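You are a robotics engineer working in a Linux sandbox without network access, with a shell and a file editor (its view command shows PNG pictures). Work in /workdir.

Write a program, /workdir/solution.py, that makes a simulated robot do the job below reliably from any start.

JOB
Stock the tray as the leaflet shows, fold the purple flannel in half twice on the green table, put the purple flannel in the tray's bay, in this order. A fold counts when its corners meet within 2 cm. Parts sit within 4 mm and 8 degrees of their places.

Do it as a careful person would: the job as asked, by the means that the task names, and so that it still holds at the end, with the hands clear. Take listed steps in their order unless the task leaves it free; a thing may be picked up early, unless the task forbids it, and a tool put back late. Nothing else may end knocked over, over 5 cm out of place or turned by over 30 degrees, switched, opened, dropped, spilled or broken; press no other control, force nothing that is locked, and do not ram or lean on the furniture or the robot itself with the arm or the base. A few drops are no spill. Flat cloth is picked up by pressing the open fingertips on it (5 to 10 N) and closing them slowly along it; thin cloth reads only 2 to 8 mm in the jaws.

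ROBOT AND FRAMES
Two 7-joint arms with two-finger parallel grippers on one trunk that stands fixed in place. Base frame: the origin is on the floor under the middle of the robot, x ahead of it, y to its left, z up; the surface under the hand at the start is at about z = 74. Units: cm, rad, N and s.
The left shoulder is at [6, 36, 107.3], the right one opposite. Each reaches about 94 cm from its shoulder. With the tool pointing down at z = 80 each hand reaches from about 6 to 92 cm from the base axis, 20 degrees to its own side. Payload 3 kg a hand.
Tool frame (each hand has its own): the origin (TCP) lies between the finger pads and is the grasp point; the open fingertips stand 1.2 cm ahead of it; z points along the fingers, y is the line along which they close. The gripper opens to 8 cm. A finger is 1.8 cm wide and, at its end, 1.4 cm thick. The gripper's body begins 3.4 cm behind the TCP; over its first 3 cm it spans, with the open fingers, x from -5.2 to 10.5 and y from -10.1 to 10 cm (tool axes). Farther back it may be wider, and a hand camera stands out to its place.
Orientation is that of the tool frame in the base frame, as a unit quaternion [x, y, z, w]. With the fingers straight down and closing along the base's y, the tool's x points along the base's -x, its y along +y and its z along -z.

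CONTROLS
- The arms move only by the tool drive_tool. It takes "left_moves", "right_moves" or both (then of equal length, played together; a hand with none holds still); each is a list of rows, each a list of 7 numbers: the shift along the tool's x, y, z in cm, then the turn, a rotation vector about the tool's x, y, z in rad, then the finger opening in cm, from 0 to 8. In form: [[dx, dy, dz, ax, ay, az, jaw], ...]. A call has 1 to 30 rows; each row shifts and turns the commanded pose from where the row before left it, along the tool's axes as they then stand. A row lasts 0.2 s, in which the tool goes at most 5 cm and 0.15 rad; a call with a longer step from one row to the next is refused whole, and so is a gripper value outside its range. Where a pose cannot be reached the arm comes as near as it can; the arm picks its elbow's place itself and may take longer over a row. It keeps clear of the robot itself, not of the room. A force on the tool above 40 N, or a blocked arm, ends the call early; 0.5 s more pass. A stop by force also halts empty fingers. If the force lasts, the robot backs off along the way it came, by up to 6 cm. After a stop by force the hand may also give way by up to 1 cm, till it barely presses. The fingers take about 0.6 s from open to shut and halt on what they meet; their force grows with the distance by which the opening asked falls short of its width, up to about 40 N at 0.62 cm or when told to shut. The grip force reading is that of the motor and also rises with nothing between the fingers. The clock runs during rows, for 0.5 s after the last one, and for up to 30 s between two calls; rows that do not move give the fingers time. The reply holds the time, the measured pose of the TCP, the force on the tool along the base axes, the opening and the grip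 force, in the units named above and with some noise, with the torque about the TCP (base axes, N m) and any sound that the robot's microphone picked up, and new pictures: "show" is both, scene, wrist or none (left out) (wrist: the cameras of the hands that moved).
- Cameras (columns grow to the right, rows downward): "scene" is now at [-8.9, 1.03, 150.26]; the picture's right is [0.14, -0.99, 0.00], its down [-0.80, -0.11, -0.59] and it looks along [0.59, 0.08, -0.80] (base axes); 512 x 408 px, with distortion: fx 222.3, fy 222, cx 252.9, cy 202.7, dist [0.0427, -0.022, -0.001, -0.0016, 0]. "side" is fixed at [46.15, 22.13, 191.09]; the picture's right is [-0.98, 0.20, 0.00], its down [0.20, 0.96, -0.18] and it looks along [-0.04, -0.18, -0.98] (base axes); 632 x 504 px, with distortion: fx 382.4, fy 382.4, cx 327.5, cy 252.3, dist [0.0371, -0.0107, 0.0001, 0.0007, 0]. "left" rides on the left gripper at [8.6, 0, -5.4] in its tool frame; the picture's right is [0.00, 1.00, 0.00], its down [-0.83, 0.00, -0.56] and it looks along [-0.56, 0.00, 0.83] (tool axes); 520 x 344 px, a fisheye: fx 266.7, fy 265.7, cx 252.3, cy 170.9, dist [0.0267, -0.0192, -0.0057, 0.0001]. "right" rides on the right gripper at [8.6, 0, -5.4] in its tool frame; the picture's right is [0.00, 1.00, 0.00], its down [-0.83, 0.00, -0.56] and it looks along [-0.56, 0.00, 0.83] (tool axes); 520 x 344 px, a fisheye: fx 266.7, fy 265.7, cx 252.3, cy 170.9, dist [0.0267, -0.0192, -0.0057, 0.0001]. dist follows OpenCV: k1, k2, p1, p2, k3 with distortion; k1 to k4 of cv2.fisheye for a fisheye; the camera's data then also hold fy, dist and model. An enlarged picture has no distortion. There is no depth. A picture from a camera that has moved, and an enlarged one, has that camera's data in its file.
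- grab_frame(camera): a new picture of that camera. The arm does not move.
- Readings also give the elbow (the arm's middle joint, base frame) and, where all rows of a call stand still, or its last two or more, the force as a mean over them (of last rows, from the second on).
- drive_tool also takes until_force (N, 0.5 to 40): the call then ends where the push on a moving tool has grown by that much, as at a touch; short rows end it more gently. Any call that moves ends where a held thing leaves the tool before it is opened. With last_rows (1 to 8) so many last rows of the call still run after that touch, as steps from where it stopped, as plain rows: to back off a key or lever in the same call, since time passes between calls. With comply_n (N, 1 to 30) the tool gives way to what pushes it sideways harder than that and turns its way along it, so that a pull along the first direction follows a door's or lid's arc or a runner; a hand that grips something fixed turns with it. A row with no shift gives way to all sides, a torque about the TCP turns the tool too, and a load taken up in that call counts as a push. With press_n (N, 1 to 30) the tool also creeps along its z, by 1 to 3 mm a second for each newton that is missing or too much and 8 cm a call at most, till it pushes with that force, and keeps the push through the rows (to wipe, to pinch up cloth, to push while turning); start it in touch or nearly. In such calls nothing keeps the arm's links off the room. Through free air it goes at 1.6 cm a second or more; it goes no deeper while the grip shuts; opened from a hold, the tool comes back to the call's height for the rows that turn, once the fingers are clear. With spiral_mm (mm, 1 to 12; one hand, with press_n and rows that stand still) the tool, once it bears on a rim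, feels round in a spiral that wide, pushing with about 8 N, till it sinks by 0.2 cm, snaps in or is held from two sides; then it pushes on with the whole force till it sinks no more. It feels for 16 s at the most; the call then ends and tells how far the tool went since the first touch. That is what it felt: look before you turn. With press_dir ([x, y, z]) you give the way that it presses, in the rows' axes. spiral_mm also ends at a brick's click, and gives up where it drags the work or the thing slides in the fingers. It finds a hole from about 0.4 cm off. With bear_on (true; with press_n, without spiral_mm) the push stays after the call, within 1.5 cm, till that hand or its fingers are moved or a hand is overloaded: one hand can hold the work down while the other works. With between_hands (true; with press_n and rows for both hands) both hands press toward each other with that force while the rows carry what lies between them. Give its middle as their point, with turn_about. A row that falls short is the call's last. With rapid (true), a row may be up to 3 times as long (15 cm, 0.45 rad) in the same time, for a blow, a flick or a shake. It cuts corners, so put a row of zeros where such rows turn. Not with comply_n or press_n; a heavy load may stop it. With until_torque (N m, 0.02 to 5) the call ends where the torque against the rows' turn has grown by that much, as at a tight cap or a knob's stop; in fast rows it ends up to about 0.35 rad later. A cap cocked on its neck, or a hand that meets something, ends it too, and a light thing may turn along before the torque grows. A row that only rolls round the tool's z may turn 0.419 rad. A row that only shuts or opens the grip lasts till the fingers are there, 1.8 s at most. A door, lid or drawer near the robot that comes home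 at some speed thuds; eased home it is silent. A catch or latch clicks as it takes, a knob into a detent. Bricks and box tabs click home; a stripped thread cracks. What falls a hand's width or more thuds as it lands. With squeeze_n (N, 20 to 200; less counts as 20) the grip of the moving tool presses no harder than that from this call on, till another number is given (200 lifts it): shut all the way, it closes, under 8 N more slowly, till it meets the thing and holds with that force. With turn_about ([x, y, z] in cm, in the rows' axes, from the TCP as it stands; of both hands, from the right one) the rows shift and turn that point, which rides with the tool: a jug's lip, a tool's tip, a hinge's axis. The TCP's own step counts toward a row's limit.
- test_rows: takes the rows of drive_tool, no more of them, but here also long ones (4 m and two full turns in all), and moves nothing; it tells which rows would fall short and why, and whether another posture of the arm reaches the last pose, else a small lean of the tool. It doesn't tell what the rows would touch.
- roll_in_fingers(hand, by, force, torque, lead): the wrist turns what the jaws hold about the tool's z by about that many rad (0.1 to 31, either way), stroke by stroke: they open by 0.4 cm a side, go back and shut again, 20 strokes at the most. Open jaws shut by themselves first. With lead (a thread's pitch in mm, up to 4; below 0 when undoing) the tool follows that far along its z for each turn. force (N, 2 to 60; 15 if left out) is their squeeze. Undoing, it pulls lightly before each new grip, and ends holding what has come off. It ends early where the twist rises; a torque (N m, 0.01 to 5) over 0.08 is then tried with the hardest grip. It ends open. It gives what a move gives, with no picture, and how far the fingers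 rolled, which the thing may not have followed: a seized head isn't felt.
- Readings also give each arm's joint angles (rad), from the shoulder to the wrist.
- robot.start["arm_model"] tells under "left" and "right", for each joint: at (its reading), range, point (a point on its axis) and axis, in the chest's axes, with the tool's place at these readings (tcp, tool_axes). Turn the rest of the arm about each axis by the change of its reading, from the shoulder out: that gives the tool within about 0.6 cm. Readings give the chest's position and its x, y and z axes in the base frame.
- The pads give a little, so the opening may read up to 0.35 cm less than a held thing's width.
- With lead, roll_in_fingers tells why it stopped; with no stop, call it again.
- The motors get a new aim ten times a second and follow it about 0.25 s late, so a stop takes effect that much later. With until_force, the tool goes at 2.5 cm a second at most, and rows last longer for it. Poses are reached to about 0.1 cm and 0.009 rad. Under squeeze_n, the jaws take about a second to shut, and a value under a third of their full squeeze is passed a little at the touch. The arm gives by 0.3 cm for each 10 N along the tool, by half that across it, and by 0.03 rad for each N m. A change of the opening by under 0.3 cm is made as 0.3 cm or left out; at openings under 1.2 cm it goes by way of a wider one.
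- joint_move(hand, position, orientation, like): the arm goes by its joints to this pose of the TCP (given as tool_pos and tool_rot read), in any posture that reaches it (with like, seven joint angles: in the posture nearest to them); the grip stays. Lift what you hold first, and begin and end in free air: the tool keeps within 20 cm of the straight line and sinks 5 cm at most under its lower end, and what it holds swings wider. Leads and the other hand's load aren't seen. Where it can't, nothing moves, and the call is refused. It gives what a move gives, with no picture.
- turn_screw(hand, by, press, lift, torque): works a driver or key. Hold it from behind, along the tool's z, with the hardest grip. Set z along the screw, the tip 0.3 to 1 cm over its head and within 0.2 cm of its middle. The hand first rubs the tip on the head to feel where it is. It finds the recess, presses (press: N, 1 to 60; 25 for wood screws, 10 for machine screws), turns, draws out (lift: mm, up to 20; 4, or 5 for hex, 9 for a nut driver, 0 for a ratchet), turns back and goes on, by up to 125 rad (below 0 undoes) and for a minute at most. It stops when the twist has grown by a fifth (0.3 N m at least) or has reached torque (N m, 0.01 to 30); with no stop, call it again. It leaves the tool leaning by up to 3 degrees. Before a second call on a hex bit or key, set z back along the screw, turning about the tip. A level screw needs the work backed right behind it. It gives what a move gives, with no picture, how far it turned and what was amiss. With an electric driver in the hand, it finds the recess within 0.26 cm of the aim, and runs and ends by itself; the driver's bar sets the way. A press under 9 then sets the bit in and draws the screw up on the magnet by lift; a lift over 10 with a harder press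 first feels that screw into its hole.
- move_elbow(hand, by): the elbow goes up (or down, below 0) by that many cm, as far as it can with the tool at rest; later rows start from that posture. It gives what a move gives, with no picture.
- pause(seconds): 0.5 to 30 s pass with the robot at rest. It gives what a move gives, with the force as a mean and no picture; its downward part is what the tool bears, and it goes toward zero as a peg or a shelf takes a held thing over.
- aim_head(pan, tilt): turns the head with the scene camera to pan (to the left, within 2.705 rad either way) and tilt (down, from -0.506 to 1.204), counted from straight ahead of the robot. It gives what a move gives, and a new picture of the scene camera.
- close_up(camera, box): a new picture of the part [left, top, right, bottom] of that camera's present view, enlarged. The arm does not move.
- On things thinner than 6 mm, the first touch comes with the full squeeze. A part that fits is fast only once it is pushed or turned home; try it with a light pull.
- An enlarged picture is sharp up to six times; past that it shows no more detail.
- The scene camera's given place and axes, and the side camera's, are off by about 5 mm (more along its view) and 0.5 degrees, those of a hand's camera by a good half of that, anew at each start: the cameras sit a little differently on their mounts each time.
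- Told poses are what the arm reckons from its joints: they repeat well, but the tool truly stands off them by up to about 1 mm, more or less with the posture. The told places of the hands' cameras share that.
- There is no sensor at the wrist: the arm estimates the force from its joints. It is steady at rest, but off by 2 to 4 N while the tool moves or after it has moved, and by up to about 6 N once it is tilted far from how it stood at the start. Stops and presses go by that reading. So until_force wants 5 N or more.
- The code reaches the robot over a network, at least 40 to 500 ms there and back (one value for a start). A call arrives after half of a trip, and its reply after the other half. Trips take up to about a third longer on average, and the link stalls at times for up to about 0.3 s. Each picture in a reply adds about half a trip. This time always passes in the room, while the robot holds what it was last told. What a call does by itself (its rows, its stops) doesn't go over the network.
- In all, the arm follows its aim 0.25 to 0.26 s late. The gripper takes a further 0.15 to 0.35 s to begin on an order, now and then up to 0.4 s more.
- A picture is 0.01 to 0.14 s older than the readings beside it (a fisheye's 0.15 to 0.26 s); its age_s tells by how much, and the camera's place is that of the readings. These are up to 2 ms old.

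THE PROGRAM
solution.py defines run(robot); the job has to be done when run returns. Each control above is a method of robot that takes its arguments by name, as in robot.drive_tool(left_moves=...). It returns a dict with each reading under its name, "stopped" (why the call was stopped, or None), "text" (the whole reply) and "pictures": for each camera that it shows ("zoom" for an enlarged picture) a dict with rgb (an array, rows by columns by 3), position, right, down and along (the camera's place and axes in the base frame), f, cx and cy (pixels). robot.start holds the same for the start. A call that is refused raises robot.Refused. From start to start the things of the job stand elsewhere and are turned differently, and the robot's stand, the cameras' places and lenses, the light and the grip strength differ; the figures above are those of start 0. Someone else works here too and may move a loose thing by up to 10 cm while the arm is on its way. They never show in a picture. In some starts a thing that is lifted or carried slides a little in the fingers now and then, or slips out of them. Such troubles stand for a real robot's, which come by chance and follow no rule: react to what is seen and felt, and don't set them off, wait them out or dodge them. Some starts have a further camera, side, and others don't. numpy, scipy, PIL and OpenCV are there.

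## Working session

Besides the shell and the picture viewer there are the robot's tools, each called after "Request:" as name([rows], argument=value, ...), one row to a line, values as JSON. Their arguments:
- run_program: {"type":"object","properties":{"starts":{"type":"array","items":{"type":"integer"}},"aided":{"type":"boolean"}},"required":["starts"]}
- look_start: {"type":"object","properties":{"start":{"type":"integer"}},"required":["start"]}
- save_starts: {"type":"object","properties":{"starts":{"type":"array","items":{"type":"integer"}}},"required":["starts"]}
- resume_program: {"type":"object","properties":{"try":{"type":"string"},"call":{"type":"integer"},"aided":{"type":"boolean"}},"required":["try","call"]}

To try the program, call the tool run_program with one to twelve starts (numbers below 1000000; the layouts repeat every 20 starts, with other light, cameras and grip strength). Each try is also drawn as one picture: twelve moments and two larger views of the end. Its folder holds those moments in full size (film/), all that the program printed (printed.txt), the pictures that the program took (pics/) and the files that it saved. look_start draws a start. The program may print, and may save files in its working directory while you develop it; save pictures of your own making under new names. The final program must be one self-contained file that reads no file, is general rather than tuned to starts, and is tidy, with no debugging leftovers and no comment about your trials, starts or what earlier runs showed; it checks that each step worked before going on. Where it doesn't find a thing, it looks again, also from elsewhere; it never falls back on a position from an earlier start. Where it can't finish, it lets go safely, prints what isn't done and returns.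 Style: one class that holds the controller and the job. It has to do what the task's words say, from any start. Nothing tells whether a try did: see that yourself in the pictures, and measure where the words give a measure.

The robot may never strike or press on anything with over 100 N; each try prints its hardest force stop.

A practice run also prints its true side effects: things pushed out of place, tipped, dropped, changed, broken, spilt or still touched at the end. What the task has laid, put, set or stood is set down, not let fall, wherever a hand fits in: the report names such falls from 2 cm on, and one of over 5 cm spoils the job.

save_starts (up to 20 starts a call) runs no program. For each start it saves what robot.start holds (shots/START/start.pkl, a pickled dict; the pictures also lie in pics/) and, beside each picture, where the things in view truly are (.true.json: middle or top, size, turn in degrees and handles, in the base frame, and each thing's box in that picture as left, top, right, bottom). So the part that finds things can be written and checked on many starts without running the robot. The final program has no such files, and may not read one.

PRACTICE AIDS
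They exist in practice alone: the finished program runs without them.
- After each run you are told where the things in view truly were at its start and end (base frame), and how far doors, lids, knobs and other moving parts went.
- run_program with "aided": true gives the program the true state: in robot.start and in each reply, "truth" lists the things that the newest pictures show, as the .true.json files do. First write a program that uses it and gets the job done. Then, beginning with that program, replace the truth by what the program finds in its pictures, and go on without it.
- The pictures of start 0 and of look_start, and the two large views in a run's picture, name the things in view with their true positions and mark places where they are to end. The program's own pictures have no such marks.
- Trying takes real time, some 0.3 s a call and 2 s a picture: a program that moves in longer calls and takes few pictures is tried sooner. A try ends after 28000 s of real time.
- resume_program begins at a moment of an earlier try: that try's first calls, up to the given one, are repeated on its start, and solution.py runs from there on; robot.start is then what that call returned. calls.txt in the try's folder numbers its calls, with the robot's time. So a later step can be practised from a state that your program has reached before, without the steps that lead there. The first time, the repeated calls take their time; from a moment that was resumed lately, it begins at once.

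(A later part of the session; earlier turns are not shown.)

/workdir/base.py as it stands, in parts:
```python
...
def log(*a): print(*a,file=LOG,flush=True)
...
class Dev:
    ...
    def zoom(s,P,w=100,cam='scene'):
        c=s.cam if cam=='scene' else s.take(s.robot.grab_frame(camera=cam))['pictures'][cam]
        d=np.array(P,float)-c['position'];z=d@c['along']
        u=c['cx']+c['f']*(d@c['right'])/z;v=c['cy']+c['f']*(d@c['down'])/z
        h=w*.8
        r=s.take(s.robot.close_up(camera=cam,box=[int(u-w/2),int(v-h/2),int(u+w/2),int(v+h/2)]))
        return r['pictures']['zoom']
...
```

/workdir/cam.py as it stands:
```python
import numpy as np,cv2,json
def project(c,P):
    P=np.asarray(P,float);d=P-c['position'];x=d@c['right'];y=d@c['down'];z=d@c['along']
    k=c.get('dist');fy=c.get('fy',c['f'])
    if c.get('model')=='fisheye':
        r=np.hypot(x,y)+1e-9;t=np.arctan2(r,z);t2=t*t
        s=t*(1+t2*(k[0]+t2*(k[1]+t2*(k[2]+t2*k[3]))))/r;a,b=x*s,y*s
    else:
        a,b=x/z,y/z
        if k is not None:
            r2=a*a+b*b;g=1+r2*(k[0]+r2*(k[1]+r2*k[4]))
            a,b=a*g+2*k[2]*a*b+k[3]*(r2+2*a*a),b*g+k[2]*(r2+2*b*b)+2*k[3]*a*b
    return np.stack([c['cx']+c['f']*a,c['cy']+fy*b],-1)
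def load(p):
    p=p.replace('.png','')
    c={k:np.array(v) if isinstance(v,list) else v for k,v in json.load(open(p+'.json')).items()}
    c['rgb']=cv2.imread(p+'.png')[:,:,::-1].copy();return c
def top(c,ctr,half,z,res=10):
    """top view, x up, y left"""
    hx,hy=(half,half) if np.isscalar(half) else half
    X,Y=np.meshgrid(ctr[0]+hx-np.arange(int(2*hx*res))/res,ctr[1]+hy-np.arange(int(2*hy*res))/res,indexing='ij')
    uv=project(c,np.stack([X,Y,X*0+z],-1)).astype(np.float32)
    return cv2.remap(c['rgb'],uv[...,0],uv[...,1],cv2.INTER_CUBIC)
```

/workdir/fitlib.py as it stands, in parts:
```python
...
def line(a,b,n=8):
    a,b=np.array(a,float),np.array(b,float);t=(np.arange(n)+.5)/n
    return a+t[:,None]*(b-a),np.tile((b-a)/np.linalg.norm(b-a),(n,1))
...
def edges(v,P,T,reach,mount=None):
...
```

View /workdir/v/a.png

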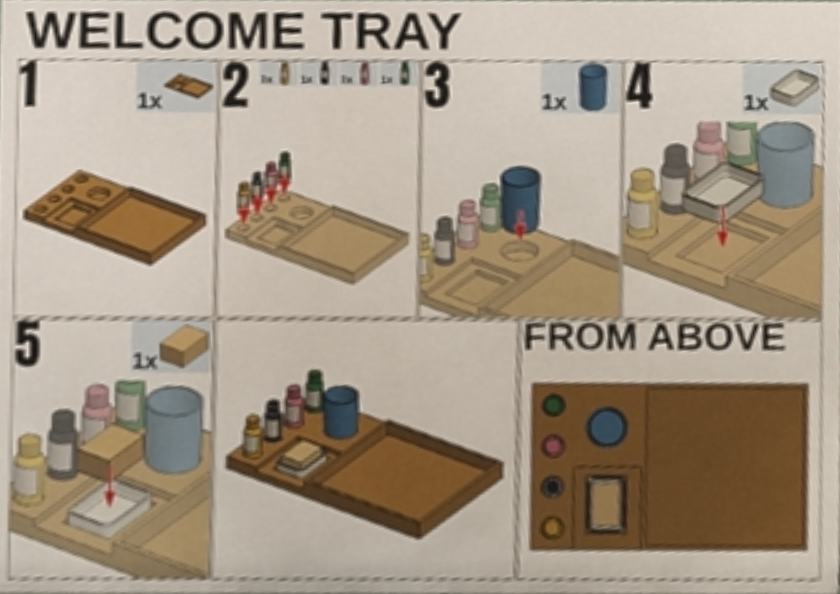

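```bash
cd /workdir && mkdir -p src && cat > src/a_vision.py <<'E'
"""Stocks the welcome tray as the leaflet shows, folds the flannel twice and lays it in the tray's bay.

Lengths are in cm and angles in degrees; a pose is a 4x4 matrix, in the base frame unless said otherwise.
"""
import itertools
from types import SimpleNamespace

import cv2
import numpy as np
from numpy.linalg import inv, norm
from scipy.optimize import linear_sum_assignment
from scipy.spatial.transform import Rotation

TABLE = 74.0
UP = np.array([0.0, 0.0, 1.0])


# ---------------------------------------------------------------- geometry

def unit(v):
    v = np.asarray(v, float)
    return v / (norm(v, axis=-1, keepdims=True) + 1e-12)


def heading(v):
    return np.degrees(np.arctan2(v[1], v[0]))


def bearing(angle):
    return np.array([np.cos(np.radians(angle)), np.sin(np.radians(angle))])


def wrap(angle, about=0.0, period=360.0):
    return (angle - about + period / 2) % period - period / 2 + about


def at(xy, z):
    """The point or points xy at the height z."""
    xy = np.asarray(xy, float)[..., :2]
    return np.concatenate([xy, np.full(xy.shape[:-1] + (1,), z)], -1)


def grid(*axes):
    return np.stack(np.meshgrid(*axes, indexing='ij'), -1).astype(float)


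def span(half, step):
    return np.arange(-round(half / step), round(half / step) + 1) * step


def pose(place=(0, 0, 0), turn=(0, 0, 0)):
    X = np.eye(4)
    X[:3, :3] = Rotation.from_rotvec(np.radians(turn)).as_matrix()
    X[:3, 3] = place
    return X


def standing(xy, yaw, z=TABLE):
    return pose(at(xy, z), (0, 0, yaw))


def apply(X, points):
    return np.asarray(points, float) @ X[:3, :3].T + X[:3, 3]


def raised(X, by):
    return pose((0, 0, by)) @ X


def tilt_of(X):
    return np.degrees(np.arccos(np.clip(X[2, 2], -1, 1)))


def apart(A, B):
    """The distance and the angle between two poses."""
    return norm(A[:3, 3] - B[:3, 3]), np.degrees(Rotation.from_matrix(A[:3, :3].T @ B[:3, :3]).magnitude())


def hand_pose(place, yaw, lean=(0, 0)):
    """Fingers down, the hand camera looking toward yaw, then the fingertips swung by the level vector lean."""
    return pose(place, (lean[1], -lean[0], 0)) @ pose(turn=(0, 0, yaw)) @ pose(turn=(0, 180, 0))


def yaw_and_lean(X):
    lean = unit(X[:2, 2]) * (180 - tilt_of(X))
    return heading(-(pose(turn=(-lean[1], lean[0], 0)) @ X)[:3, 0]), lean


def ring(a, b, corner, z, count=32):
    """A level rectangle of half sides a and b with rounded corners; a circle when all three are equal."""
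    u = bearing((np.arange(count) + 0.5) * 360 / count).T
    return at(np.sign(u) * (np.array([a, b]) - corner) + corner * u, z)


def disc(radius, z):
    return ring(radius, radius, radius, z)


def trace(corners, count, closed=True):
    """Evenly spaced points along a polygon, with their tangents."""
    corners = np.asarray(corners, float)
    if closed:
        corners = np.vstack([corners, corners[:1]])
    steps = np.diff(corners, axis=0)
    ends = np.cumsum(norm(steps, axis=1))
    way = (np.arange(count) + 0.5) / count * ends[-1]
    side = np.searchsorted(ends, way)
    tangents = unit(steps)[side]
    return corners[side + 1] - (ends[side] - way)[:, None] * tangents, tangents


def joined(lines):
    return np.vstack([line[0] for line in lines]), np.vstack([line[1] for line in lines])


def box_distance(box, points):
    X, low, high = box
    local = apply(inv(X), points)
    return norm(np.maximum(np.maximum(low - local, local - high), 0), axis=-1)


def hidden(eye, points, boxes, margin=0.15):
    """Which points lie in or behind one of the boxes (pose, low corner, high corner), seen from eye."""
    covered = np.zeros(points.shape[:-1], bool)
    for X, low, high in boxes:
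        start = apply(inv(X), eye)
        ray = apply(inv(X), points) - start + 1e-9
        a, b = (np.array(low) - margin - start) / ray, (np.array(high) + margin - start) / ray
        enter, leave = np.minimum(a, b).max(-1), np.maximum(a, b).min(-1)
        covered |= (enter < leave) & (enter < 1) & (leave > 0)
    return covered


# ---------------------------------------------------------------- the things of the job

def make_shape(pieces, rims, half, height):
    """A part: convex pieces and top rims about the middle of its foot; its long side or label points along x."""
    pieces = [np.vstack(rings) for rings in pieces]
    wall = [ring(half[0], half[1], min(half[1], 0.8 if half[0] > half[1] else 9), z, 16)
            for z in np.linspace(0, height, int(height) + 2)]
    return SimpleNamespace(pieces=pieces, rims=rims, half=half, height=height, round=half[0] == half[1],
                           low=np.array([-half[0], -half[1], 0]), high=np.array([*half, height]),
                           middle=np.array([0, 0, height / 2]), skin=np.vstack(wall))


BOTTLE = make_shape([[disc(1.25, 0), disc(1.32, 0.1), disc(1.32, 6), disc(1, 6.7)], [disc(1, 6.7), disc(1, 8)]],
                    [disc(1, 8)], (1.33, 1.33), 8)
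TUMBLER = make_shape([[disc(2.45, 0), disc(2.7, 8)]], [disc(2.7, 8), disc(2.44, 8)], (2.7, 2.7), 8)
DISH = make_shape([[ring(3.55, 2.35, 0.8, 0), ring(3.7, 2.5, 0.9, 0.25), ring(3.7, 2.5, 0.9, 2)]],
                  [ring(3.7, 2.5, 0.9, 2), ring(3.44, 2.24, 0.65, 2)], (3.7, 2.5), 2)
SOAP = make_shape([[ring(2.8 - inset, 1.8 - inset, 0.6 - inset, z) for inset, z in
                    ((0.45, 0), (0.13, 0.13), (0, 0.45), (0, 1.95), (0.13, 2.27), (0.45, 2.4))]], [], (2.8, 1.8), 2.4)
BOTTLES = ('yellow', 'black', 'pink', 'green')
SHAPES = {**dict.fromkeys(BOTTLES, BOTTLE), 'tumbler': TUMBLER, 'dish': DISH, 'soap': SOAP}
LABEL_ARC, LABEL_RADIUS, LABEL_LOW, LABEL_HIGH = 73, 1.35, 2.5, 5.5

# The tray's frame lies under its middle, with x from the front to the back and the bottles' holes toward +y.
FLOOR, DECK, WALL = 0.6, 2.2, 2.8
HOLES = [(x, 15.1) for x in (-8.1, -2.7, 2.7, 8.1)]
TUMBLER_HOLE, RECESS, BAY = (5.2, 8.1), (-5.0, 8.12), (0.0, -7.15)
TRAY_EDGES = joined(
    [trace(disc(1.43, DECK) + at(hole, 0), 20) for hole in HOLES]
    + [trace(disc(2.6, DECK) + at(TUMBLER_HOLE, 0), 32),
       trace(ring(3.82, 2.64, 0, 1.4, 4) + at(RECESS, 0), 28),
       trace(at([(-10.9, 17.9), (10.9, 17.9), (10.9, 4)], DECK), 28, closed=False),
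       trace(at([(-11, 3), (-11, -18), (11, -18), (11, 3)], WALL), 45, closed=False),
       trace(at([(-10, 3.05), (10, 3.05)], WALL), 12, closed=False)])
TRAY_SKIN = np.vstack([trace(at([(-11, 3.4), (-11, -18), (11, -18), (11, 3.4)], WALL), 90)[0],
                       at(grid(span(11, 1), np.arange(13, 18.5)), DECK).reshape(-1, 3),
                       at(grid(np.arange(12), np.arange(4, 13)), DECK).reshape(-1, 3),
                       at(grid(np.arange(-11, 0), np.arange(4, 13)), 1.4).reshape(-1, 3)])

# The leaflet's frame lies at the middle of its foot, with x toward its back; FACE turns that frame into its face.
FACE = pose(turn=(0, 28, 0))
FACE_HALF, FACE_HEIGHT = 21.0, 29.8
FACE_CORNERS = apply(FACE, [(0, FACE_HALF, 0), (0, -FACE_HALF, 0), (0, -FACE_HALF, FACE_HEIGHT),
                            (0, FACE_HALF, FACE_HEIGHT)])
LEAFLET_SKIN = apply(FACE, grid([0], span(FACE_HALF, 1.5), np.linspace(0, FACE_HEIGHT, 21)).reshape(-1, 3))

# Mean and spread of log(red / green), log(blue / green) and log(brightness), each taken relative to the table's.
COLOURS = {
    'table': ((0, 0, -0.1), (0.04, 0.05, 0.45)),
    'yellow': ((0.26, -0.9, 0.15), (0.07, 0.25, 0.4)),
    'black': ((0.07, 0.06, -1.25), (0.07, 0.1, 0.4)),
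    'pink': ((0.5, 0.18, 0.15), (0.15, 0.08, 0.35)),
    'green': ((-0.45, -0.38, -0.35), (0.17, 0.13, 0.45)),
    'tumbler': ((-0.35, 0.35, -0.6), (0.22, 0.16, 0.8)),
    'dish': ((0.11, 0.08, 0.25), (0.04, 0.05, 0.3)),
    'soap': ((0.19, -0.12, 0.35), (0.04, 0.06, 0.28)),
    'wood': ((0.35, -0.4, -0.1), (0.09, 0.14, 0.55)),
    'flannel': ((0.38, 0.6, -0.5), (0.12, 0.17, 0.7)),
    'floor': ((0.6, -0.08, -0.6), (0.12, 0.1, 0.45)),
}
TABLE_COLOUR = np.array([-0.09, -0.15, 5.0], np.float32)


def hand_boxes(X, gap):
    """Boxes around the fingers, then the palm, then the rest of a hand at X."""
    boxes = []
    for wide, thick, near, far in ((0.95, 1.5, -0.6, 1.2), (1.05, 2.1, -1.8, -0.6), (1.1, 2.7, -3.4, -1.8)):
        boxes.append((X, (-wide, gap / 2, near), (wide, gap / 2 + thick, far)))
        boxes.append((X, (-wide, -gap / 2 - thick, near), (wide, -gap / 2, far)))
    return boxes + [(X, (-3.2, -10.2, -12), (3.2, 10.2, -3.4)), (X, (-5.2, -5, -22), (5.2, 5, -3.4)),
                    (X, (0, -5, -12), (10.5, 5, -3.4))]


# ---------------------------------------------------------------- pictures

def log_colour(rgb):
    level = np.log(np.asarray(rgb, np.float32) + 6)
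    return np.stack([level[..., 0] - level[..., 1], level[..., 2] - level[..., 1], level.max(-1)], -1)


def colour_maps(rgb):
    """For each colour of the job, how likely each pixel is to show it."""
    colour = log_colour(cv2.GaussianBlur(rgb, (0, 0), 0.6))
    table = TABLE_COLOUR
    for width in ((0.09, 0.16, 0.8), (0.05, 0.08, 0.5)):
        green = (abs(colour - table) < width).all(-1) & (colour[..., 0] < -0.03) & (rgb.max(-1) < 250)
        if green.mean() > 0.05:
            table = np.median(colour[green], axis=0)
    odds = {name: np.exp(-0.5 * (((colour - table - np.float32(mean)) / np.float32(spread)) ** 2).sum(-1))
            for name, (mean, spread) in COLOURS.items()}
    total = sum(odds.values()) + 0.003
    return {name: odd / total for name, odd in odds.items()}


def make_view(picture, mount, boxes=()):
    """mount is the camera's true offset and turn from its told place; boxes are what stands in its way."""
    rgb = np.ascontiguousarray(picture['rgb'], np.uint8)
    view = SimpleNamespace(picture=picture, rgb=rgb, mount=mount, boxes=list(boxes), colours=colour_maps(rgb),
                           tone=cv2.GaussianBlur(np.sqrt(rgb.astype(np.float32) / 255 + 0.01), (0, 0), 0.8))
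    view.eye = camera_frame(view)[0]
    return view


def camera_frame(view):
    told = np.array([view.picture[axis] for axis in ('right', 'down', 'along')], float)
    return view.picture['position'] + view.mount[:3] @ told, pose(turn=view.mount[3:])[:3, :3] @ told


def project(view, points):
    eye, axes = camera_frame(view)
    x, y, z = np.moveaxis((np.asarray(points, float) - eye) @ axes.T, -1, 0)
    lens = view.picture
    k = lens.get('dist')
    if lens.get('model') == 'fisheye':
        r = np.hypot(x, y) + 1e-9
        t = np.minimum(np.arctan2(r, z), 1.4)
        scale = t * (1 + t ** 2 * (k[0] + t ** 2 * (k[1] + t ** 2 * (k[2] + t ** 2 * k[3])))) / r
        a, b = x * scale, y * scale
    else:
        a, b = x / np.maximum(z, 0.1), y / np.maximum(z, 0.1)
        if k is not None:
            r2 = np.minimum(a * a + b * b, 3)
            scale = 1 + r2 * (k[0] + r2 * (k[1] + r2 * k[4]))
            a, b = (a * scale + 2 * k[2] * a * b + k[3] * (r2 + 2 * a * a),
                    b * scale + k[2] * (r2 + 2 * b * b) + 2 * k[3] * a * b)
    return np.stack([lens['cx'] + lens['f'] * a, lens['cy'] + lens.get('fy', lens['f']) * b], -1)


def sample(image, pixels):
    rows = pixels.reshape(-1, pixels.shape[-2], 2).astype(np.float32)
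    values = cv2.remap(image, rows, None, cv2.INTER_LINEAR, borderMode=cv2.BORDER_REPLICATE)
    return values.reshape(pixels.shape[:-1] + image.shape[2:])


def in_picture(view, pixels):
    return ((pixels > 4) & (pixels < np.array(view.rgb.shape[1::-1]) - 5)).all(-1)


def in_sight(view, points, boxes=()):
    return in_picture(view, project(view, points)) & ~hidden(view.eye, points, view.boxes + list(boxes))


def share(view, name, points, boxes=()):
    """How likely the view shows that colour at each point; zero where it can't see the point."""
    return sample(view.colours[name], project(view, points)) * in_sight(view, points, boxes)


def pixels_and_normals(view, points, tangents):
    pixels = project(view, points)
    along = unit(project(view, points + 0.05 * tangents) - pixels)
    return pixels, np.stack([-along[:, 1], along[:, 0]], 1)


def nearest_edges(view, points, tangents, reach):
    """For points of a line, the picture's edge within reach pixels across it: places, normals and weights."""
    pixels, normals = pixels_and_normals(view, points, tangents)
    offsets = span(reach + 1, 0.5)
    across = pixels[:, None] + offsets[None, :, None] * normals[:, None]
    along = normals[:, None, ::-1] * (1, -1)
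    profile = sum(sample(view.tone, across + step * along) for step in (-1.5, 0, 1.5)) / 3
    slope = norm(profile[:, 2:] - profile[:, :-2], axis=-1)
    before, here, after, offsets = slope[:, :-2], slope[:, 1:-1], slope[:, 2:], offsets[2:-2]
    merit = here * np.exp(-0.5 * (offsets / reach) ** 2) * (here >= before) * (here >= after)
    best = np.arange(len(points)), merit.argmax(1)
    bend = np.minimum(before[best] - 2 * here[best] + after[best], -1e-6)
    shift = offsets[best[1]] + np.clip(0.25 * (before[best] - after[best]) / bend, -0.5, 0.5)
    return pixels + shift[:, None] * normals, normals, np.minimum(here[best] / 0.03, 1) * (merit[best] > 0)


def fit_edges(views, lines, place, spread, reaches, boxes=()):
    """Robust least squares of a model's lines on the edges in the views.

    place(x) gives the model's pose for the parameters x, which are expected at zero within spread, and
    lines(view, pose) its lines. Returns x and the share of the lines in sight that found their edge.
    """
    spread = np.array(spread, float)
    x, support = np.zeros(len(spread)), 0.0
    for reach in reaches:
        X = place(x)
        matches = []
        for view in views:
            points, tangents = lines(view, X)
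            seen = in_sight(view, apply(X, points), boxes)
            if seen.sum() > 5:
                points, tangents = points[seen], tangents[seen]
                matches.append((view, points, *nearest_edges(view, apply(X, points), tangents @ X[:3, :3].T, reach)))
        if not matches:
            return x, 0.0

        def misses(trial):
            Y = place(trial)
            return np.concatenate([((project(m[0], apply(Y, m[1])) - m[2]) * m[3]).sum(1) for m in matches])

        strength, miss = np.concatenate([m[4] for m in matches]), misses(x)
        slopes = np.stack([(misses(x + step) - miss) * 100 for step in np.diag(spread) / 100], 1)
        change = np.zeros(len(x))
        for _ in range(6):
            weight = strength / (1 + ((miss + slopes @ change) / (0.3 * reach)) ** 2)
            change = -np.linalg.solve(slopes.T @ (weight[:, None] * slopes) + np.eye(len(x)),
                                      slopes.T @ (weight * miss) + x / spread)
        x = x + change * spread
        support = (strength * (abs(misses(x)) < 1.2)).sum() / max(len(miss), 30)
    return x, support


def fit_flat(views, lines, X, reaches, spread=(0.5, 0.5, 4), boxes=()):
    """Fits the place and yaw of a thing that rests at about X."""
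    def place(x):
        return pose(X[:3, 3] + at(x, 0), (0, 0, x[2])) @ pose(-X[:3, 3]) @ X

    x, support = fit_edges(views, lines, place, spread, reaches, boxes)
    return place(x), support


def search(view, lines, poses, shifts, colour=None, middle=None, boxes=()):
    """Tries each pose with each shift; returns the best by contrast across its lines and colour within them."""
    best = (-1.0, poses[0])
    step = np.sort(norm(shifts - shifts[0], axis=1))[1]
    for X in poses:
        points, tangents = lines(view, X)
        points, tangents = apply(X, points), tangents @ X[:3, :3].T
        seen = ~hidden(view.eye, points, view.boxes + list(boxes))
        if seen.sum() < 10:
            continue
        points, tangents = points[seen], tangents[seen]
        across = pixels_and_normals(view, points, tangents)[1]
        across *= max(1.2, 0.7 * step * view.picture['f'] / norm(points.mean(0) - view.eye))
        pixels = project(view, points + shifts[:, None])
        merit = np.minimum(norm(sample(view.tone, pixels + across) - sample(view.tone, pixels - across), axis=-1)
                           / 0.15, 1)
        if colour:
            inner = 0.75 * points + 0.25 * apply(X, middle) + shifts[:, None]
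            merit = 0.6 * merit + 0.4 * sample(view.colours[colour], project(view, inner))
        inside = in_picture(view, pixels)
        merit = (merit * inside).sum(1) / np.maximum(inside.sum(1), 0.6 * len(seen))
        if merit.max() > best[0]:
            best = (merit.max(), pose(shifts[merit.argmax()]) @ X)
    return best


def level_shifts(half, step):
    return at(grid(span(half, step), span(half, step)).reshape(-1, 2), 0)


def part_lines(shape, label=False):
    """The lines function of a part: its outline, the rims that face the eye and perhaps its label's edges."""
    def lines(view, X):
        eye = apply(inv(X), view.eye)
        look = unit(shape.middle - eye)
        plane = np.linalg.svd(look[None])[2][1:]

        def flat(points):
            return ((points - eye) @ plane.T / ((points - eye) @ look)[:, None] * 1000).astype(np.float32)

        found, nearer = [], []
        for piece in sorted(shape.pieces, key=lambda piece: norm(piece.mean(0) - eye)):
            hull = piece[cv2.convexHull(flat(piece), returnPoints=False).ravel()]
            points, tangents = trace(hull, int(np.clip(8 * np.ptp(piece, axis=0).max(), 24, 56)))
            free = [all(cv2.pointPolygonTest(other, tuple(map(float, p)), False) < 0 for other in nearer)
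                    for p in flat(points)]
            found.append((points[free], tangents[free]))
            nearer.append(flat(hull))
        found += [trace(rim, 28) for rim in shape.rims if eye[2] > rim[0, 2] + 0.5]
        if label:
            arc = LABEL_RADIUS * bearing(np.linspace(-LABEL_ARC, LABEL_ARC, 20)).T
            points, tangents = trace(np.vstack([at(arc, LABEL_LOW), at(arc[::-1], LABEL_HIGH)]), 60)
            facing = (unit(points[:, :2]) * unit(eye[:2] - points[:, :2])).sum(1) > 0.35
            found.append((points[facing], tangents[facing]))
        return joined(found)
    return lines


def tray_lines(view, X):
    return TRAY_EDGES


def label_votes(view, X, boxes=()):
    """For each whole degree, how well the view agrees with the label of the bottle at X facing that way."""
    angles = np.arange(360.0)
    around = LABEL_RADIUS * bearing(angles).T

    def band(heights):
        points = apply(X, np.stack([at(around, z) for z in heights]))
        return np.median(sample(view.tone, project(view, points)), axis=0), in_sight(view, points, boxes).all(0)

    (paper, paper_seen), (bare, bare_seen) = band(np.linspace(4.4, 5.3, 10)), band(np.linspace(5.68, 5.9, 3))
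    facing = (unit(around) * unit(apply(inv(X), view.eye)[:2] - around)).sum(1) > 0.35
    vote = np.clip(((paper - bare).max(1) - 0.07) / 0.04, -1, 1) * (facing & paper_seen & bare_seen)
    return np.where(abs(wrap(angles[:, None] - angles)) < LABEL_ARC, 1, -1) @ vote


def label_turn(votes):
    """The turn that the votes ask for, and how far off it may be."""
    likely = np.flatnonzero(votes >= votes.max() - 4)
    turn = heading(bearing(likely).sum(1))
    return turn, abs(wrap(likely - turn)).max()


def resting_poses(shape, xy, z, fallen):
    """The ways in which a part can rest with its middle over xy."""
    if not fallen:
        return [standing(xy, yaw, z) for yaw in ([0] if shape.round else range(0, 180, 10))]
    if shape.round:
        return [standing(xy, yaw, z + shape.half[1]) @ pose(turn=(0, 90, 0)) @ pose(-shape.middle)
                for yaw in range(0, 360, 12)]
    return [standing(xy, yaw, z + shape.half[1]) @ pose(turn=(90, 0, 0)) @ pose(-shape.middle)
            for yaw in range(0, 180, 10)]


def colour_spots(view, name, centre, half, boxes=()):
    """Places on the table, best first, where the view shows a patch of that part's colour and size."""
    shape, cell = SHAPES[name], 0.4
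    points = at(grid(span(half[0], cell), span(half[1], cell)) + centre[:2], TABLE + 0.6 * shape.height)
    pixels, seen = project(view, points), in_sight(view, points, boxes)
    own = sample(view.colours[name], pixels) * seen
    ground = sample(view.colours['table'] + view.colours['wood'] + view.colours['flannel'], pixels)
    size = 0.6 * shape.half[1] / cell
    merit = ((cv2.GaussianBlur(own, (0, 0), size) - cv2.GaussianBlur(own, (0, 0), 3.5 * size))
             * np.minimum(cv2.GaussianBlur(ground, (0, 0), 3 / cell) / 0.5, 1))
    peaks = np.argwhere((merit == cv2.dilate(merit, np.ones((15, 15), np.uint8))) & (merit > 0.08))
    return [points[tuple(peak)][:2] for peak in sorted(peaks, key=lambda peak: -merit[tuple(peak)])[:3]]


def match_part(view, name, xy, z, fallen=False, boxes=()):
    """The best pose of a part that rests near xy, and its merit from 0 to 1."""
    shape = SHAPES[name]
    lines = part_lines(shape)
    X = search(view, lines, resting_poses(shape, xy, z, fallen), level_shifts(2.1, 0.3), name, shape.middle, boxes)[1]
    merit, X = search(view, lines, [X], level_shifts(0.4, 0.1), name, shape.middle, boxes)
    X, support = fit_flat([view], lines, X, (4, 3, 2), boxes=boxes)
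    return (merit + support) / 2, X


def find_tray(view):
    cell = 0.4
    points = at(grid(np.arange(15, 110, cell), np.arange(-70, 75, cell)), TABLE + DECK)
    wood = cv2.morphologyEx(np.uint8(share(view, 'wood', points) > 0.4), cv2.MORPH_CLOSE, np.ones((3, 3), np.uint8))
    count, labels, stats, _ = cv2.connectedComponentsWithStats(
        cv2.morphologyEx(wood, cv2.MORPH_OPEN, np.ones((13, 13), np.uint8)))
    if count < 2:
        return None
    patch = points[labels == 1 + stats[1:, cv2.CC_STAT_AREA].argmax()][:, :2]
    centre, (first, second), angle = cv2.minAreaRect(np.float32(patch))
    poses = [standing(centre, angle + 90 * (first > second) + half + turn) for half in (0, 180) for turn in span(6, 2)]
    X, support = fit_flat([view], tray_lines, search(view, tray_lines, poses, level_shifts(4, 0.4))[1], (3, 2, 2))
    return X if support > 0.4 else None


def find_leaflet(view):
    """Looks for a sheet of the leaflet's size, paler and less green than what lies around it."""
    colour = log_colour(view.rgb)
    paper = np.float32((view.colours['table'] < 0.3) & (abs(colour[..., 0] - 0.06) < 0.12)
                       & (abs(colour[..., 1] + 0.1) < 0.17) & (colour[..., 2] > 4.5))
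    edge, tangents = trace(FACE_CORNERS, 40)
    outward = np.cross(FACE[:3, 0], tangents)
    outward *= np.sign((edge - edge.mean(0)) @ outward[0])[0]
    best = (0.35, None)
    feet = at(grid(np.arange(45, 110, 1.2), np.arange(-45, 65, 1.2)).reshape(-1, 1, 2), TABLE)
    for yaw in span(36, 4):
        inner, outer = (sample(paper, project(view, feet + apply(pose(turn=(0, 0, yaw)), edge + way * outward)))
                        for way in (-0.9, 1.5))
        merit = (inner - outer).mean(1)
        if merit.max() > best[0]:
            best = (merit.max(), standing(feet[merit.argmax(), 0], yaw))
    if best[1] is None:
        return None
    return fit_flat([view], lambda view, X: trace(FACE_CORNERS, 80), best[1], (3, 2), (1, 1, 3))[0]


def read_leaflet(view, leaflet):
    """The bottles from the front hole to the back one, by the dots in the leaflet's drawing from above."""
    points = apply(leaflet @ FACE, grid([0], span(FACE_HALF, 0.1), np.arange(0, FACE_HEIGHT, 0.1))[0])
    colour = log_colour(sample(view.rgb, project(view, points)))
    colour -= np.median(colour[colour[..., 2] > np.percentile(colour[..., 2], 60)], axis=0)
    brown = np.uint8((colour[..., 0] > 0.15) & (colour[..., 1] < -0.25))
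    brown = cv2.morphologyEx(cv2.morphologyEx(brown, cv2.MORPH_CLOSE, np.ones((5, 5), np.uint8)),
                             cv2.MORPH_OPEN, np.ones((3, 3), np.uint8))
    count, _, stats, _ = cv2.connectedComponentsWithStats(brown)
    if count < 2:
        return None
    front, right, depth, width, _ = stats[1 + stats[1:, cv2.CC_STAT_AREA].argmax()]
    if abs(width / depth - 36 / 22) > 0.2:
        return None
    dots = []
    for x, y in HOLES:
        row, column = int(right + (y + 18) / 36 * width), int(front + (x + 11) / 22 * depth)
        dots.append(np.median(colour[row - 1:row + 2, column - 1:column + 2].reshape(-1, 3), axis=0))
    inks = np.array([(0.2, -0.9, -0.4), (-0.05, 0.05, -1.4), (0.45, 0.15, -0.4), (-0.6, -0.35, -0.9)])
    cost = norm((np.array(dots)[:, None] - inks) * (1, 1, 0.5), axis=-1)
    chosen = linear_sum_assignment(cost)[1]
    print('DOTS', np.round(dots, 2).tolist(), cost[range(4), chosen].round(2))  #DBG
    return [BOTTLES[i] for i in chosen] if cost[range(4), chosen].max() < 0.6 else None
E
cat > t1.py <<'E'
import sys,glob,json,pickle,time,re
exec(open('src/a_vision.py').read())
from cam import load
np.set_printoptions(precision=2,suppress=True,linewidth=200)
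NM={'yellow':'little yellow bottle','black':'little black bottle','pink':'little pink bottle','green':'little green bottle','tumbler':'blue tumbler','dish':'soap dish','soap':'guest soap'}
def truth(k):
    T={}
    for f in glob.glob(f'shots/{k%20}/**/*.true.json',recursive=True):
        t=json.load(open(f));T.update({a['name']:a for a in (t if isinstance(t,list) else t['things'])})
    return T
if __name__=='__main__':
  L=[(k,f'runs/016_start{k}/pics/002_scene.png') for k in(5,13,15)]+[(k,f'runs/017_start{k}/pics/001_scene.png') for k in range(20,26)]+[(k,glob.glob(f'shots/{k}/**/*scene.png',recursive=True)[0]) for k in range(6,20)]
  for k,f in L:
    T=truth(k);t0=time.time();v=make_view(load(f),np.zeros(6));X=find_tray(v);Lf=find_leaflet(v);o=f'{k} '
    e=np.zeros(2)
    if X is not None: e=X[:2,3]-T['welcome tray']['centre'][:2];o+=f'tray {e} {heading(X[:,0]):.0f}'
    B=[]
    if Lf is not None:
        B=[(Lf@FACE,(0,-21,0),(1,21,30))]
        if 'leaflet' in T:o+=f" leaf {apply(Lf,[9.6,0,0])[:2]-T['leaflet']['centre'][:2]} {heading(Lf[:,0])-T['leaflet']['yaw']-90:.0f}"
    else:o+=' NOLEAF'
    for n in NM:
        c=[match_part(v,n,xy,TABLE,boxes=B) for xy in colour_spots(v,n,np.array([52,5]),(34,68),B)]
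        if not c or NM[n] not in T:o+=f' {n}:NONE';continue
        q,Y=max(c,key=lambda c:c[0]);d=norm(Y[:2,3]-e-T[NM[n]]['centre'][:2]);o+=f' {n[:2]} {q:.2f}/{d:.1f}'+('!!' if d>1.2 else '')
    print(o,f'{time.time()-t0:.1f}s')
    if '016' in f: print(read_leaflet(make_view(load(sorted(glob.glob(f[:-13]+'*zoom.png'))[2]),np.zeros(6)),Lf))
E
python3 t1.py
```

```text
5 tray [0.33 0.3 ] -0 leaf [1.21 0.19] 2 ye 0.79/2.2!! bl 0.81/2.1!! pi 0.80/1.7!! gr 0.81/2.1!! tu 0.80/0.6 di 0.80/50.8!! so 0.81/0.4 1.3s
DOTS [[0.20999999344348907, -0.7400000095367432, -0.3499999940395355], [0.0, -0.03999999910593033, -1.7699999809265137], [0.5199999809265137, 0.10000000149011612, -0.36000001430511475], [-0.5099999904632568, -0.4099999964237213, -0.9700000286102295]] [0.16 0.21 0.09 0.12]
['yellow', 'black', 'pink', 'green']
13 tray [0.5  1.04] -1 leaf [1.44 0.74] 1 ye 0.84/0.5 bl 0.79/1.9!! pi 0.82/0.2 gr 0.87/0.2 tu 0.79/0.6 di 0.83/0.6 so 0.90/0.4 1.2s
DOTS [[0.20999999344348907, -0.6800000071525574, -0.46000000834465027], [0.0, -0.029999999329447746, -1.7699999809265137], [0.5, 0.10000000149011612, -0.4300000071525574], [-0.4699999988079071, -0.38999998569488525, -1.0499999523162842]] [0.23 0.21 0.07 0.16]
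['yellow', 'black', 'pink', 'green']
15 tray [0.78 0.47] -1 ye 0.86/0.2 bl 0.85/0.6 pi 0.91/0.3 gr 0.75/2.0!! tu 0.72/0.7 di 0.82/0.9 so 0.71/1.9!! 1.2s
DOTS [[0.23000000417232513, -0.7400000095367432, -0.4300000071525574], [0.029999999329447746, -0.05999999865889549, -1.7899999618530273], [0.5299999713897705, 0.10000000149011612, -0.44999998807907104], [-0.47999998927116394, -0.4099999964237213, -1.059999942779541]] [0.16 0.24 0.09 0.15]
['yellow', 'black', 'pink', 'green']
20 tray [0.16 0.66] -0 leaf [1.   0.56] -0 ye 0.78/0.3 bl 0.77/2.1!! pi 0.88/0.2 gr 0.82/1.9!! tu 0.75/0.4 di 0.78/0.3 so 0.82/0.2 1.2s
21 tray [-1.44  0.18] -0 ye 0.75/1.4!! bl 0.76/1.4!! pi 0.86/0.4 gr 0.80/1.4!! tu 0.84/0.1 di 0.51/55.6!! so 0.75/0.5 1.4s
22 tray [ 0.14 -0.37] -0 leaf [ 0.8  -0.48] 1 ye 0.86/0.2 bl 0.90/0.2 pi 0.80/0.1 gr 0.82/0.3 tu 0.77/0.2 di 0.82/0.4 so 0.87/0.1 1.2s
23 tray [-1.06 -0.21] -0 leaf [-0.59  0.08] 0 ye 0.76/0.2 bl 0.70/0.3 pi 0.79/0.2 gr 0.90/0.3 tu 0.83/0.6 di 0.84/0.6 so 0.69/1.6!! 1.1s
24 tray [-0.09  1.04] 0 leaf [0.65 1.27] 1 ye 0.85/0.4 bl 0.85/0.5 pi 0.81/0.3 gr 0.89/0.6 tu 0.91/1.0 di 0.83/58.4!! so 0.80/1.6!! 1.2s
25 tray [ 1.16 -0.05] -0 leaf [ 2.08 -0.6 ] 1 ye 0.88/0.3 bl 0.89/0.3 pi 0.86/0.3 gr 0.90/0.2 tu 0.85/0.4 di 0.78/0.2 so 0.79/0.6 1.1s
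6 tray [-0.53  0.62] -1 ye 0.81/0.3 bl 0.84/0.4 pi 0.84/0.3 gr 0.91/0.4 tu 0.70/0.4 di 0.74/0.3 so 0.90/0.4 1.2s
7 tray [ 0.04 -0.46] 0 leaf [ 0.75 -0.13] 2 ye 0.86/0.2 bl 0.80/1.5!! pi 0.90/0.2 gr 0.83/0.2 tu 0.83/0.3 di 0.79/0.9 so 0.89/0.1 1.2s
8 tray [-0.02  1.13] -0 leaf [0.4  1.03] 0 ye 0.76/0.2 bl 0.77/1.5!! pi 0.80/0.4 gr 0.71/1.4!! tu 0.80/0.7 di 0.83/0.4 so 0.69/58.5!! 1.1s
9 tray [ 3.26 -6.94] -94 ye 0.81/8.8!! bl 0.84/9.0!! pi 0.85/8.7!! gr 0.77/9.0!! tu 0.83/9.0!! di 0.79/8.5!! so 0.84/8.1!! 1.1s
10 tray [0.11 1.66] -0 ye 0.83/0.3 bl 0.78/1.8!! pi 0.92/0.1 gr 0.88/0.0 tu 0.77/0.3 di 0.80/0.5 so 0.83/0.6 1.1s
11 tray [-0.1  1.1] 0 ye 0.81/0.7 bl 0.83/0.8 pi 0.81/0.3 gr 0.86/0.6 tu 0.81/0.3 di 0.79/0.5 so 0.86/0.7 1.2s
12 tray [ 0.98 -0.06] -1 leaf [ 1.76 -0.56] 0 ye 0.90/0.2 bl 0.90/0.4 pi 0.88/0.1 gr 0.89/0.1 tu 0.88/0.4 di 0.76/0.5 so 0.87/0.4 1.1s
13 tray [0.69 0.95] -1 leaf [2.57 0.44] 1 ye 0.78/0.5 bl 0.80/0.3 pi 0.81/0.2 gr 0.81/0.2 tu 0.78/0.6 di 0.76/0.7 so 0.88/0.4 1.1s
14 tray [0.1  0.46] -0 leaf [ 0.97 -0.05] 1 ye 0.69/1.6!! bl 0.87/0.4 pi 0.83/1.3!! gr 0.81/0.3 tu 0.91/0.4 di 0.87/0.3 so 0.70/0.7 1.0s
15 tray [0.76 0.44] -0 ye 0.83/0.2 bl 0.83/0.6 pi 0.89/0.2 gr 0.74/2.0!! tu 0.77/0.7 di 0.82/1.0 so 0.82/0.4 1.2s
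16 tray [-0.51 -0.27] 0 leaf [-0.21  0.06] 1 ye 0.86/0.2 bl 0.82/0.6 pi 0.85/0.5 gr 0.83/0.4 tu 0.76/0.3 di 0.80/0.2 so 0.79/0.4 1.2s
17 tray [0.94 1.08] -1 ye 0.77/0.3 bl 0.82/1.9!! pi 0.73/1.2 gr 0.87/0.2 tu 0.86/0.8 di 0.75/0.4 so 0.78/0.5 1.1s
18 tray [-0.53 -0.29] -0 leaf [-0.47 -0.52] -1 ye 0.88/0.2 bl 0.78/0.1 pi 0.80/0.5 gr 0.95/0.2 tu 0.87/0.4 di 0.77/0.5 so 0.84/0.5 1.1s
19 tray [1.39 1.32] -2 ye 0.76/2.0!! bl 0.79/1.5!! pi 0.82/1.2!! gr 0.86/0.1 tu 0.82/0.4 di 0.64/1.2!! so 0.89/0.6 1.0s
```

```bash
cd /workdir && sed -i 's/(-0.05, 0.05, -1.4), (0.45, 0.15, -0.4), (-0.6, -0.35, -0.9)/(0, 0, -1.7), (0.5, 0.1, -0.4), (-0.5, -0.4, -1)/; s/inks = np.array(\[(0.2, -0.9, -0.4)/inks = np.array([(0.2, -0.75, -0.4)/; /DOTS/d' src/a_vision.py && cat > t2.py <<'E'
from t1 import *
M={5:[0.163,-0.204,-0.583,.29,.06,.11],13:[.02,-.113,.078,.29,-.23,.11],15:[-.187,-.055,-.041,0,0,-.11]}
for k,f,n in((5,'runs/016_start5/pics/002_scene.png','dish'),(24,'runs/017_start24/pics/001_scene.png','dish'),(21,'runs/017_start21/pics/001_scene.png','dish'),(8,glob.glob(f'shots/8/**/*scene.png',recursive=True)[0],'soap')):
    v=make_view(load(f),np.zeros(6));Lf=find_leaflet(v);B=[(Lf@FACE,(0,-21,0),(1,21,30))]
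    print(k,Lf[:2,3],[(xy,round(match_part(v,n,xy,TABLE,boxes=B)[0],2)) for xy in colour_spots(v,n,np.array([52,5]),(34,68),B)])
def tool(c):
    A=np.array([c['right'],c['down'],c['along']]).T;Ct=np.array([[0,1,0],[-.829,0,-.559],[-.559,0,.829]]).T;X=np.eye(4);X[:3,:3]=A@Ct.T;X[:3,3]=c['position']-X[:3,:3]@[8.6,0,-5.4];return X
for k in(5,13,15):
    T=truth(k);d=f'runs/016_start{k}/pics/';Z=sorted(glob.glob(d+'*zoom.png'));v=make_view(load(d+'002_scene.png'),np.zeros(6));e=find_tray(v)[:2,3]-T['welcome tray']['centre'][:2]
    V=[make_view(load(f),np.zeros(6)) for f in Z[:2]];o=''
    for n in NM:
        c=[match_part(v,n,xy,TABLE) for v in V for xy in colour_spots(v,n,np.array([45,5]),(25,68))]
        if c:q,Y=max(c,key=lambda c:c[0]);o+=f" {n[:2]} {q:.2f}/{norm(Y[:2,3]-e-T[NM[n]]['centre'][:2]):.1f}"
    print(k,o)
    for n,f in zip(NM,sorted(glob.glob(d+'*left.png'))[-7:]):
        c=load(f);v=make_view(c,np.array(M[k]),hand_boxes(tool(c),8)[:7]);t=T[NM[n]];t0=time.time()
        c=[match_part(v,n,xy,TABLE) for xy in colour_spots(v,n,np.array(t['centre']),(14,14))];q,Y=max(c,key=lambda c:c[0])
        ql=match_part(v,n,Y[:2,3],TABLE,True)[0];o=''
        if n in BOTTLES: a,w=label_turn(label_votes(v,Y));o=f"label err {wrap(heading(Y[:,0])+a-t['yaw']+90):.1f} +-{w:.0f}"
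        elif n!='tumbler': o=f"yaw err {wrap(heading(Y[:,0])-t['yaw']-90,0,180):.1f}"
        print('  ',n,[round(float(a[0]),2) for a in c],f'fallen {ql:.2f}',Y[:2,3]-t['centre'][:2],o,f'{time.time()-t0:.1f}s')
E
python3 t2.py
```

```text
5 [79.6  14.35] [(array([76. ,  2.6]), np.float64(0.4)), (array([74.8, -2.2]), np.float64(0.8)), (array([30.4, 19.4]), np.float64(0.56))]
24 [80.31 21.03] [(array([35.6, 25.8]), np.float64(0.77)), (array([86. ,  4.6]), np.float64(0.83)), (array([74. , 38.6]), np.float64(0.75))]
21 [88.51 19.32] [(array([49.6, 15.4]), np.float64(0.5)), (array([69.6, 64.2]), np.float64(0.42)), (array([73.6, 62.6]), np.float64(0.51))]
8 [82.34 25.05] [(array([72.8,  6.2]), np.float64(0.53)), (array([72.4,  1. ]), np.float64(0.54)), (array([58.8, 36.2]), np.float64(0.69))]
5  ye 0.86/0.5 bl 0.64/1.7 pi 0.87/0.5 gr 0.69/1.8 tu 0.80/0.5 di 0.74/0.7 so 0.82/0.5
   yellow [0.91] fallen 0.61 [ 0.14 -0.07] label err 31.1 +-47 0.1s
   black [0.89, 0.47, 0.38] fallen 0.64 [ 0.14 -0.07] label err -1.1 +-3 0.1s
   pink [0.81] fallen 0.53 [ 0.15 -0.04] label err 2.4 +-3 0.1s
   green [0.83] fallen 0.55 [ 0.1  -0.04] label err -18.3 +-10 0.1s
   tumbler [0.88] fallen 0.63 [ 0.14 -0.09]  0.1s
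   dish [0.69] fallen 0.57 [ 0.03 -0.32] yaw err -4.1 0.1s
   soap [0.66, 0.35] fallen 0.62 [-0.04 -0.22] yaw err 4.1 0.1s
13  ye 0.88/0.6 bl 0.88/0.5 pi 0.85/0.5 gr 0.90/0.5 tu 0.77/0.5 di 0.88/0.6 so 0.79/0.6
   yellow [0.87] fallen 0.53 [ 0.   -0.21] label err 5.2 +-2 0.1s
   black [0.86, 0.35, 0.28] fallen 0.61 [ 0.05 -0.21] label err -3.9 +-3 0.1s
   pink [0.84] fallen 0.59 [ 0.06 -0.23] label err -2.0 +-2 0.1s
   green [0.83] fallen 0.58 [ 0.   -0.17] label err -2.5 +-2 0.1s
   tumbler [0.85] fallen 0.52 [-0.01 -0.15]  0.1s
   dish [0.84] fallen 0.59 [-0.03 -0.06] yaw err 0.4 0.1s
   soap [0.54] fallen 0.58 [ 0.01 -0.12] yaw err -0.0 0.1s
15  ye 0.90/0.5 bl 0.87/0.7 pi 0.87/0.6 gr 0.85/0.4 tu 0.80/0.5 di 0.82/0.7 so 0.79/0.5
   yellow [0.83] fallen 0.54 [ 0.03 -0.14] label err -1.0 +-46 0.1s
   black [0.81, 0.47, 0.29] fallen 0.54 [-0.09  0.01] label err 4.8 +-3 0.1s
   pink [0.83] fallen 0.55 [-0.05 -0.15] label err 28.4 +-46 0.1s
   green [0.85] fallen 0.57 [ 0.01 -0.11] label err 4.3 +-2 0.1s
   tumbler [0.85] fallen 0.59 [-0.07 -0.07]  0.1s
   dish [0.72] fallen 0.50 [-0.2   0.38] yaw err -0.0 0.1s
   soap [0.63, 0.35, 0.36] fallen 0.56 [-0.3   0.06] yaw err -0.4 0.2s
```

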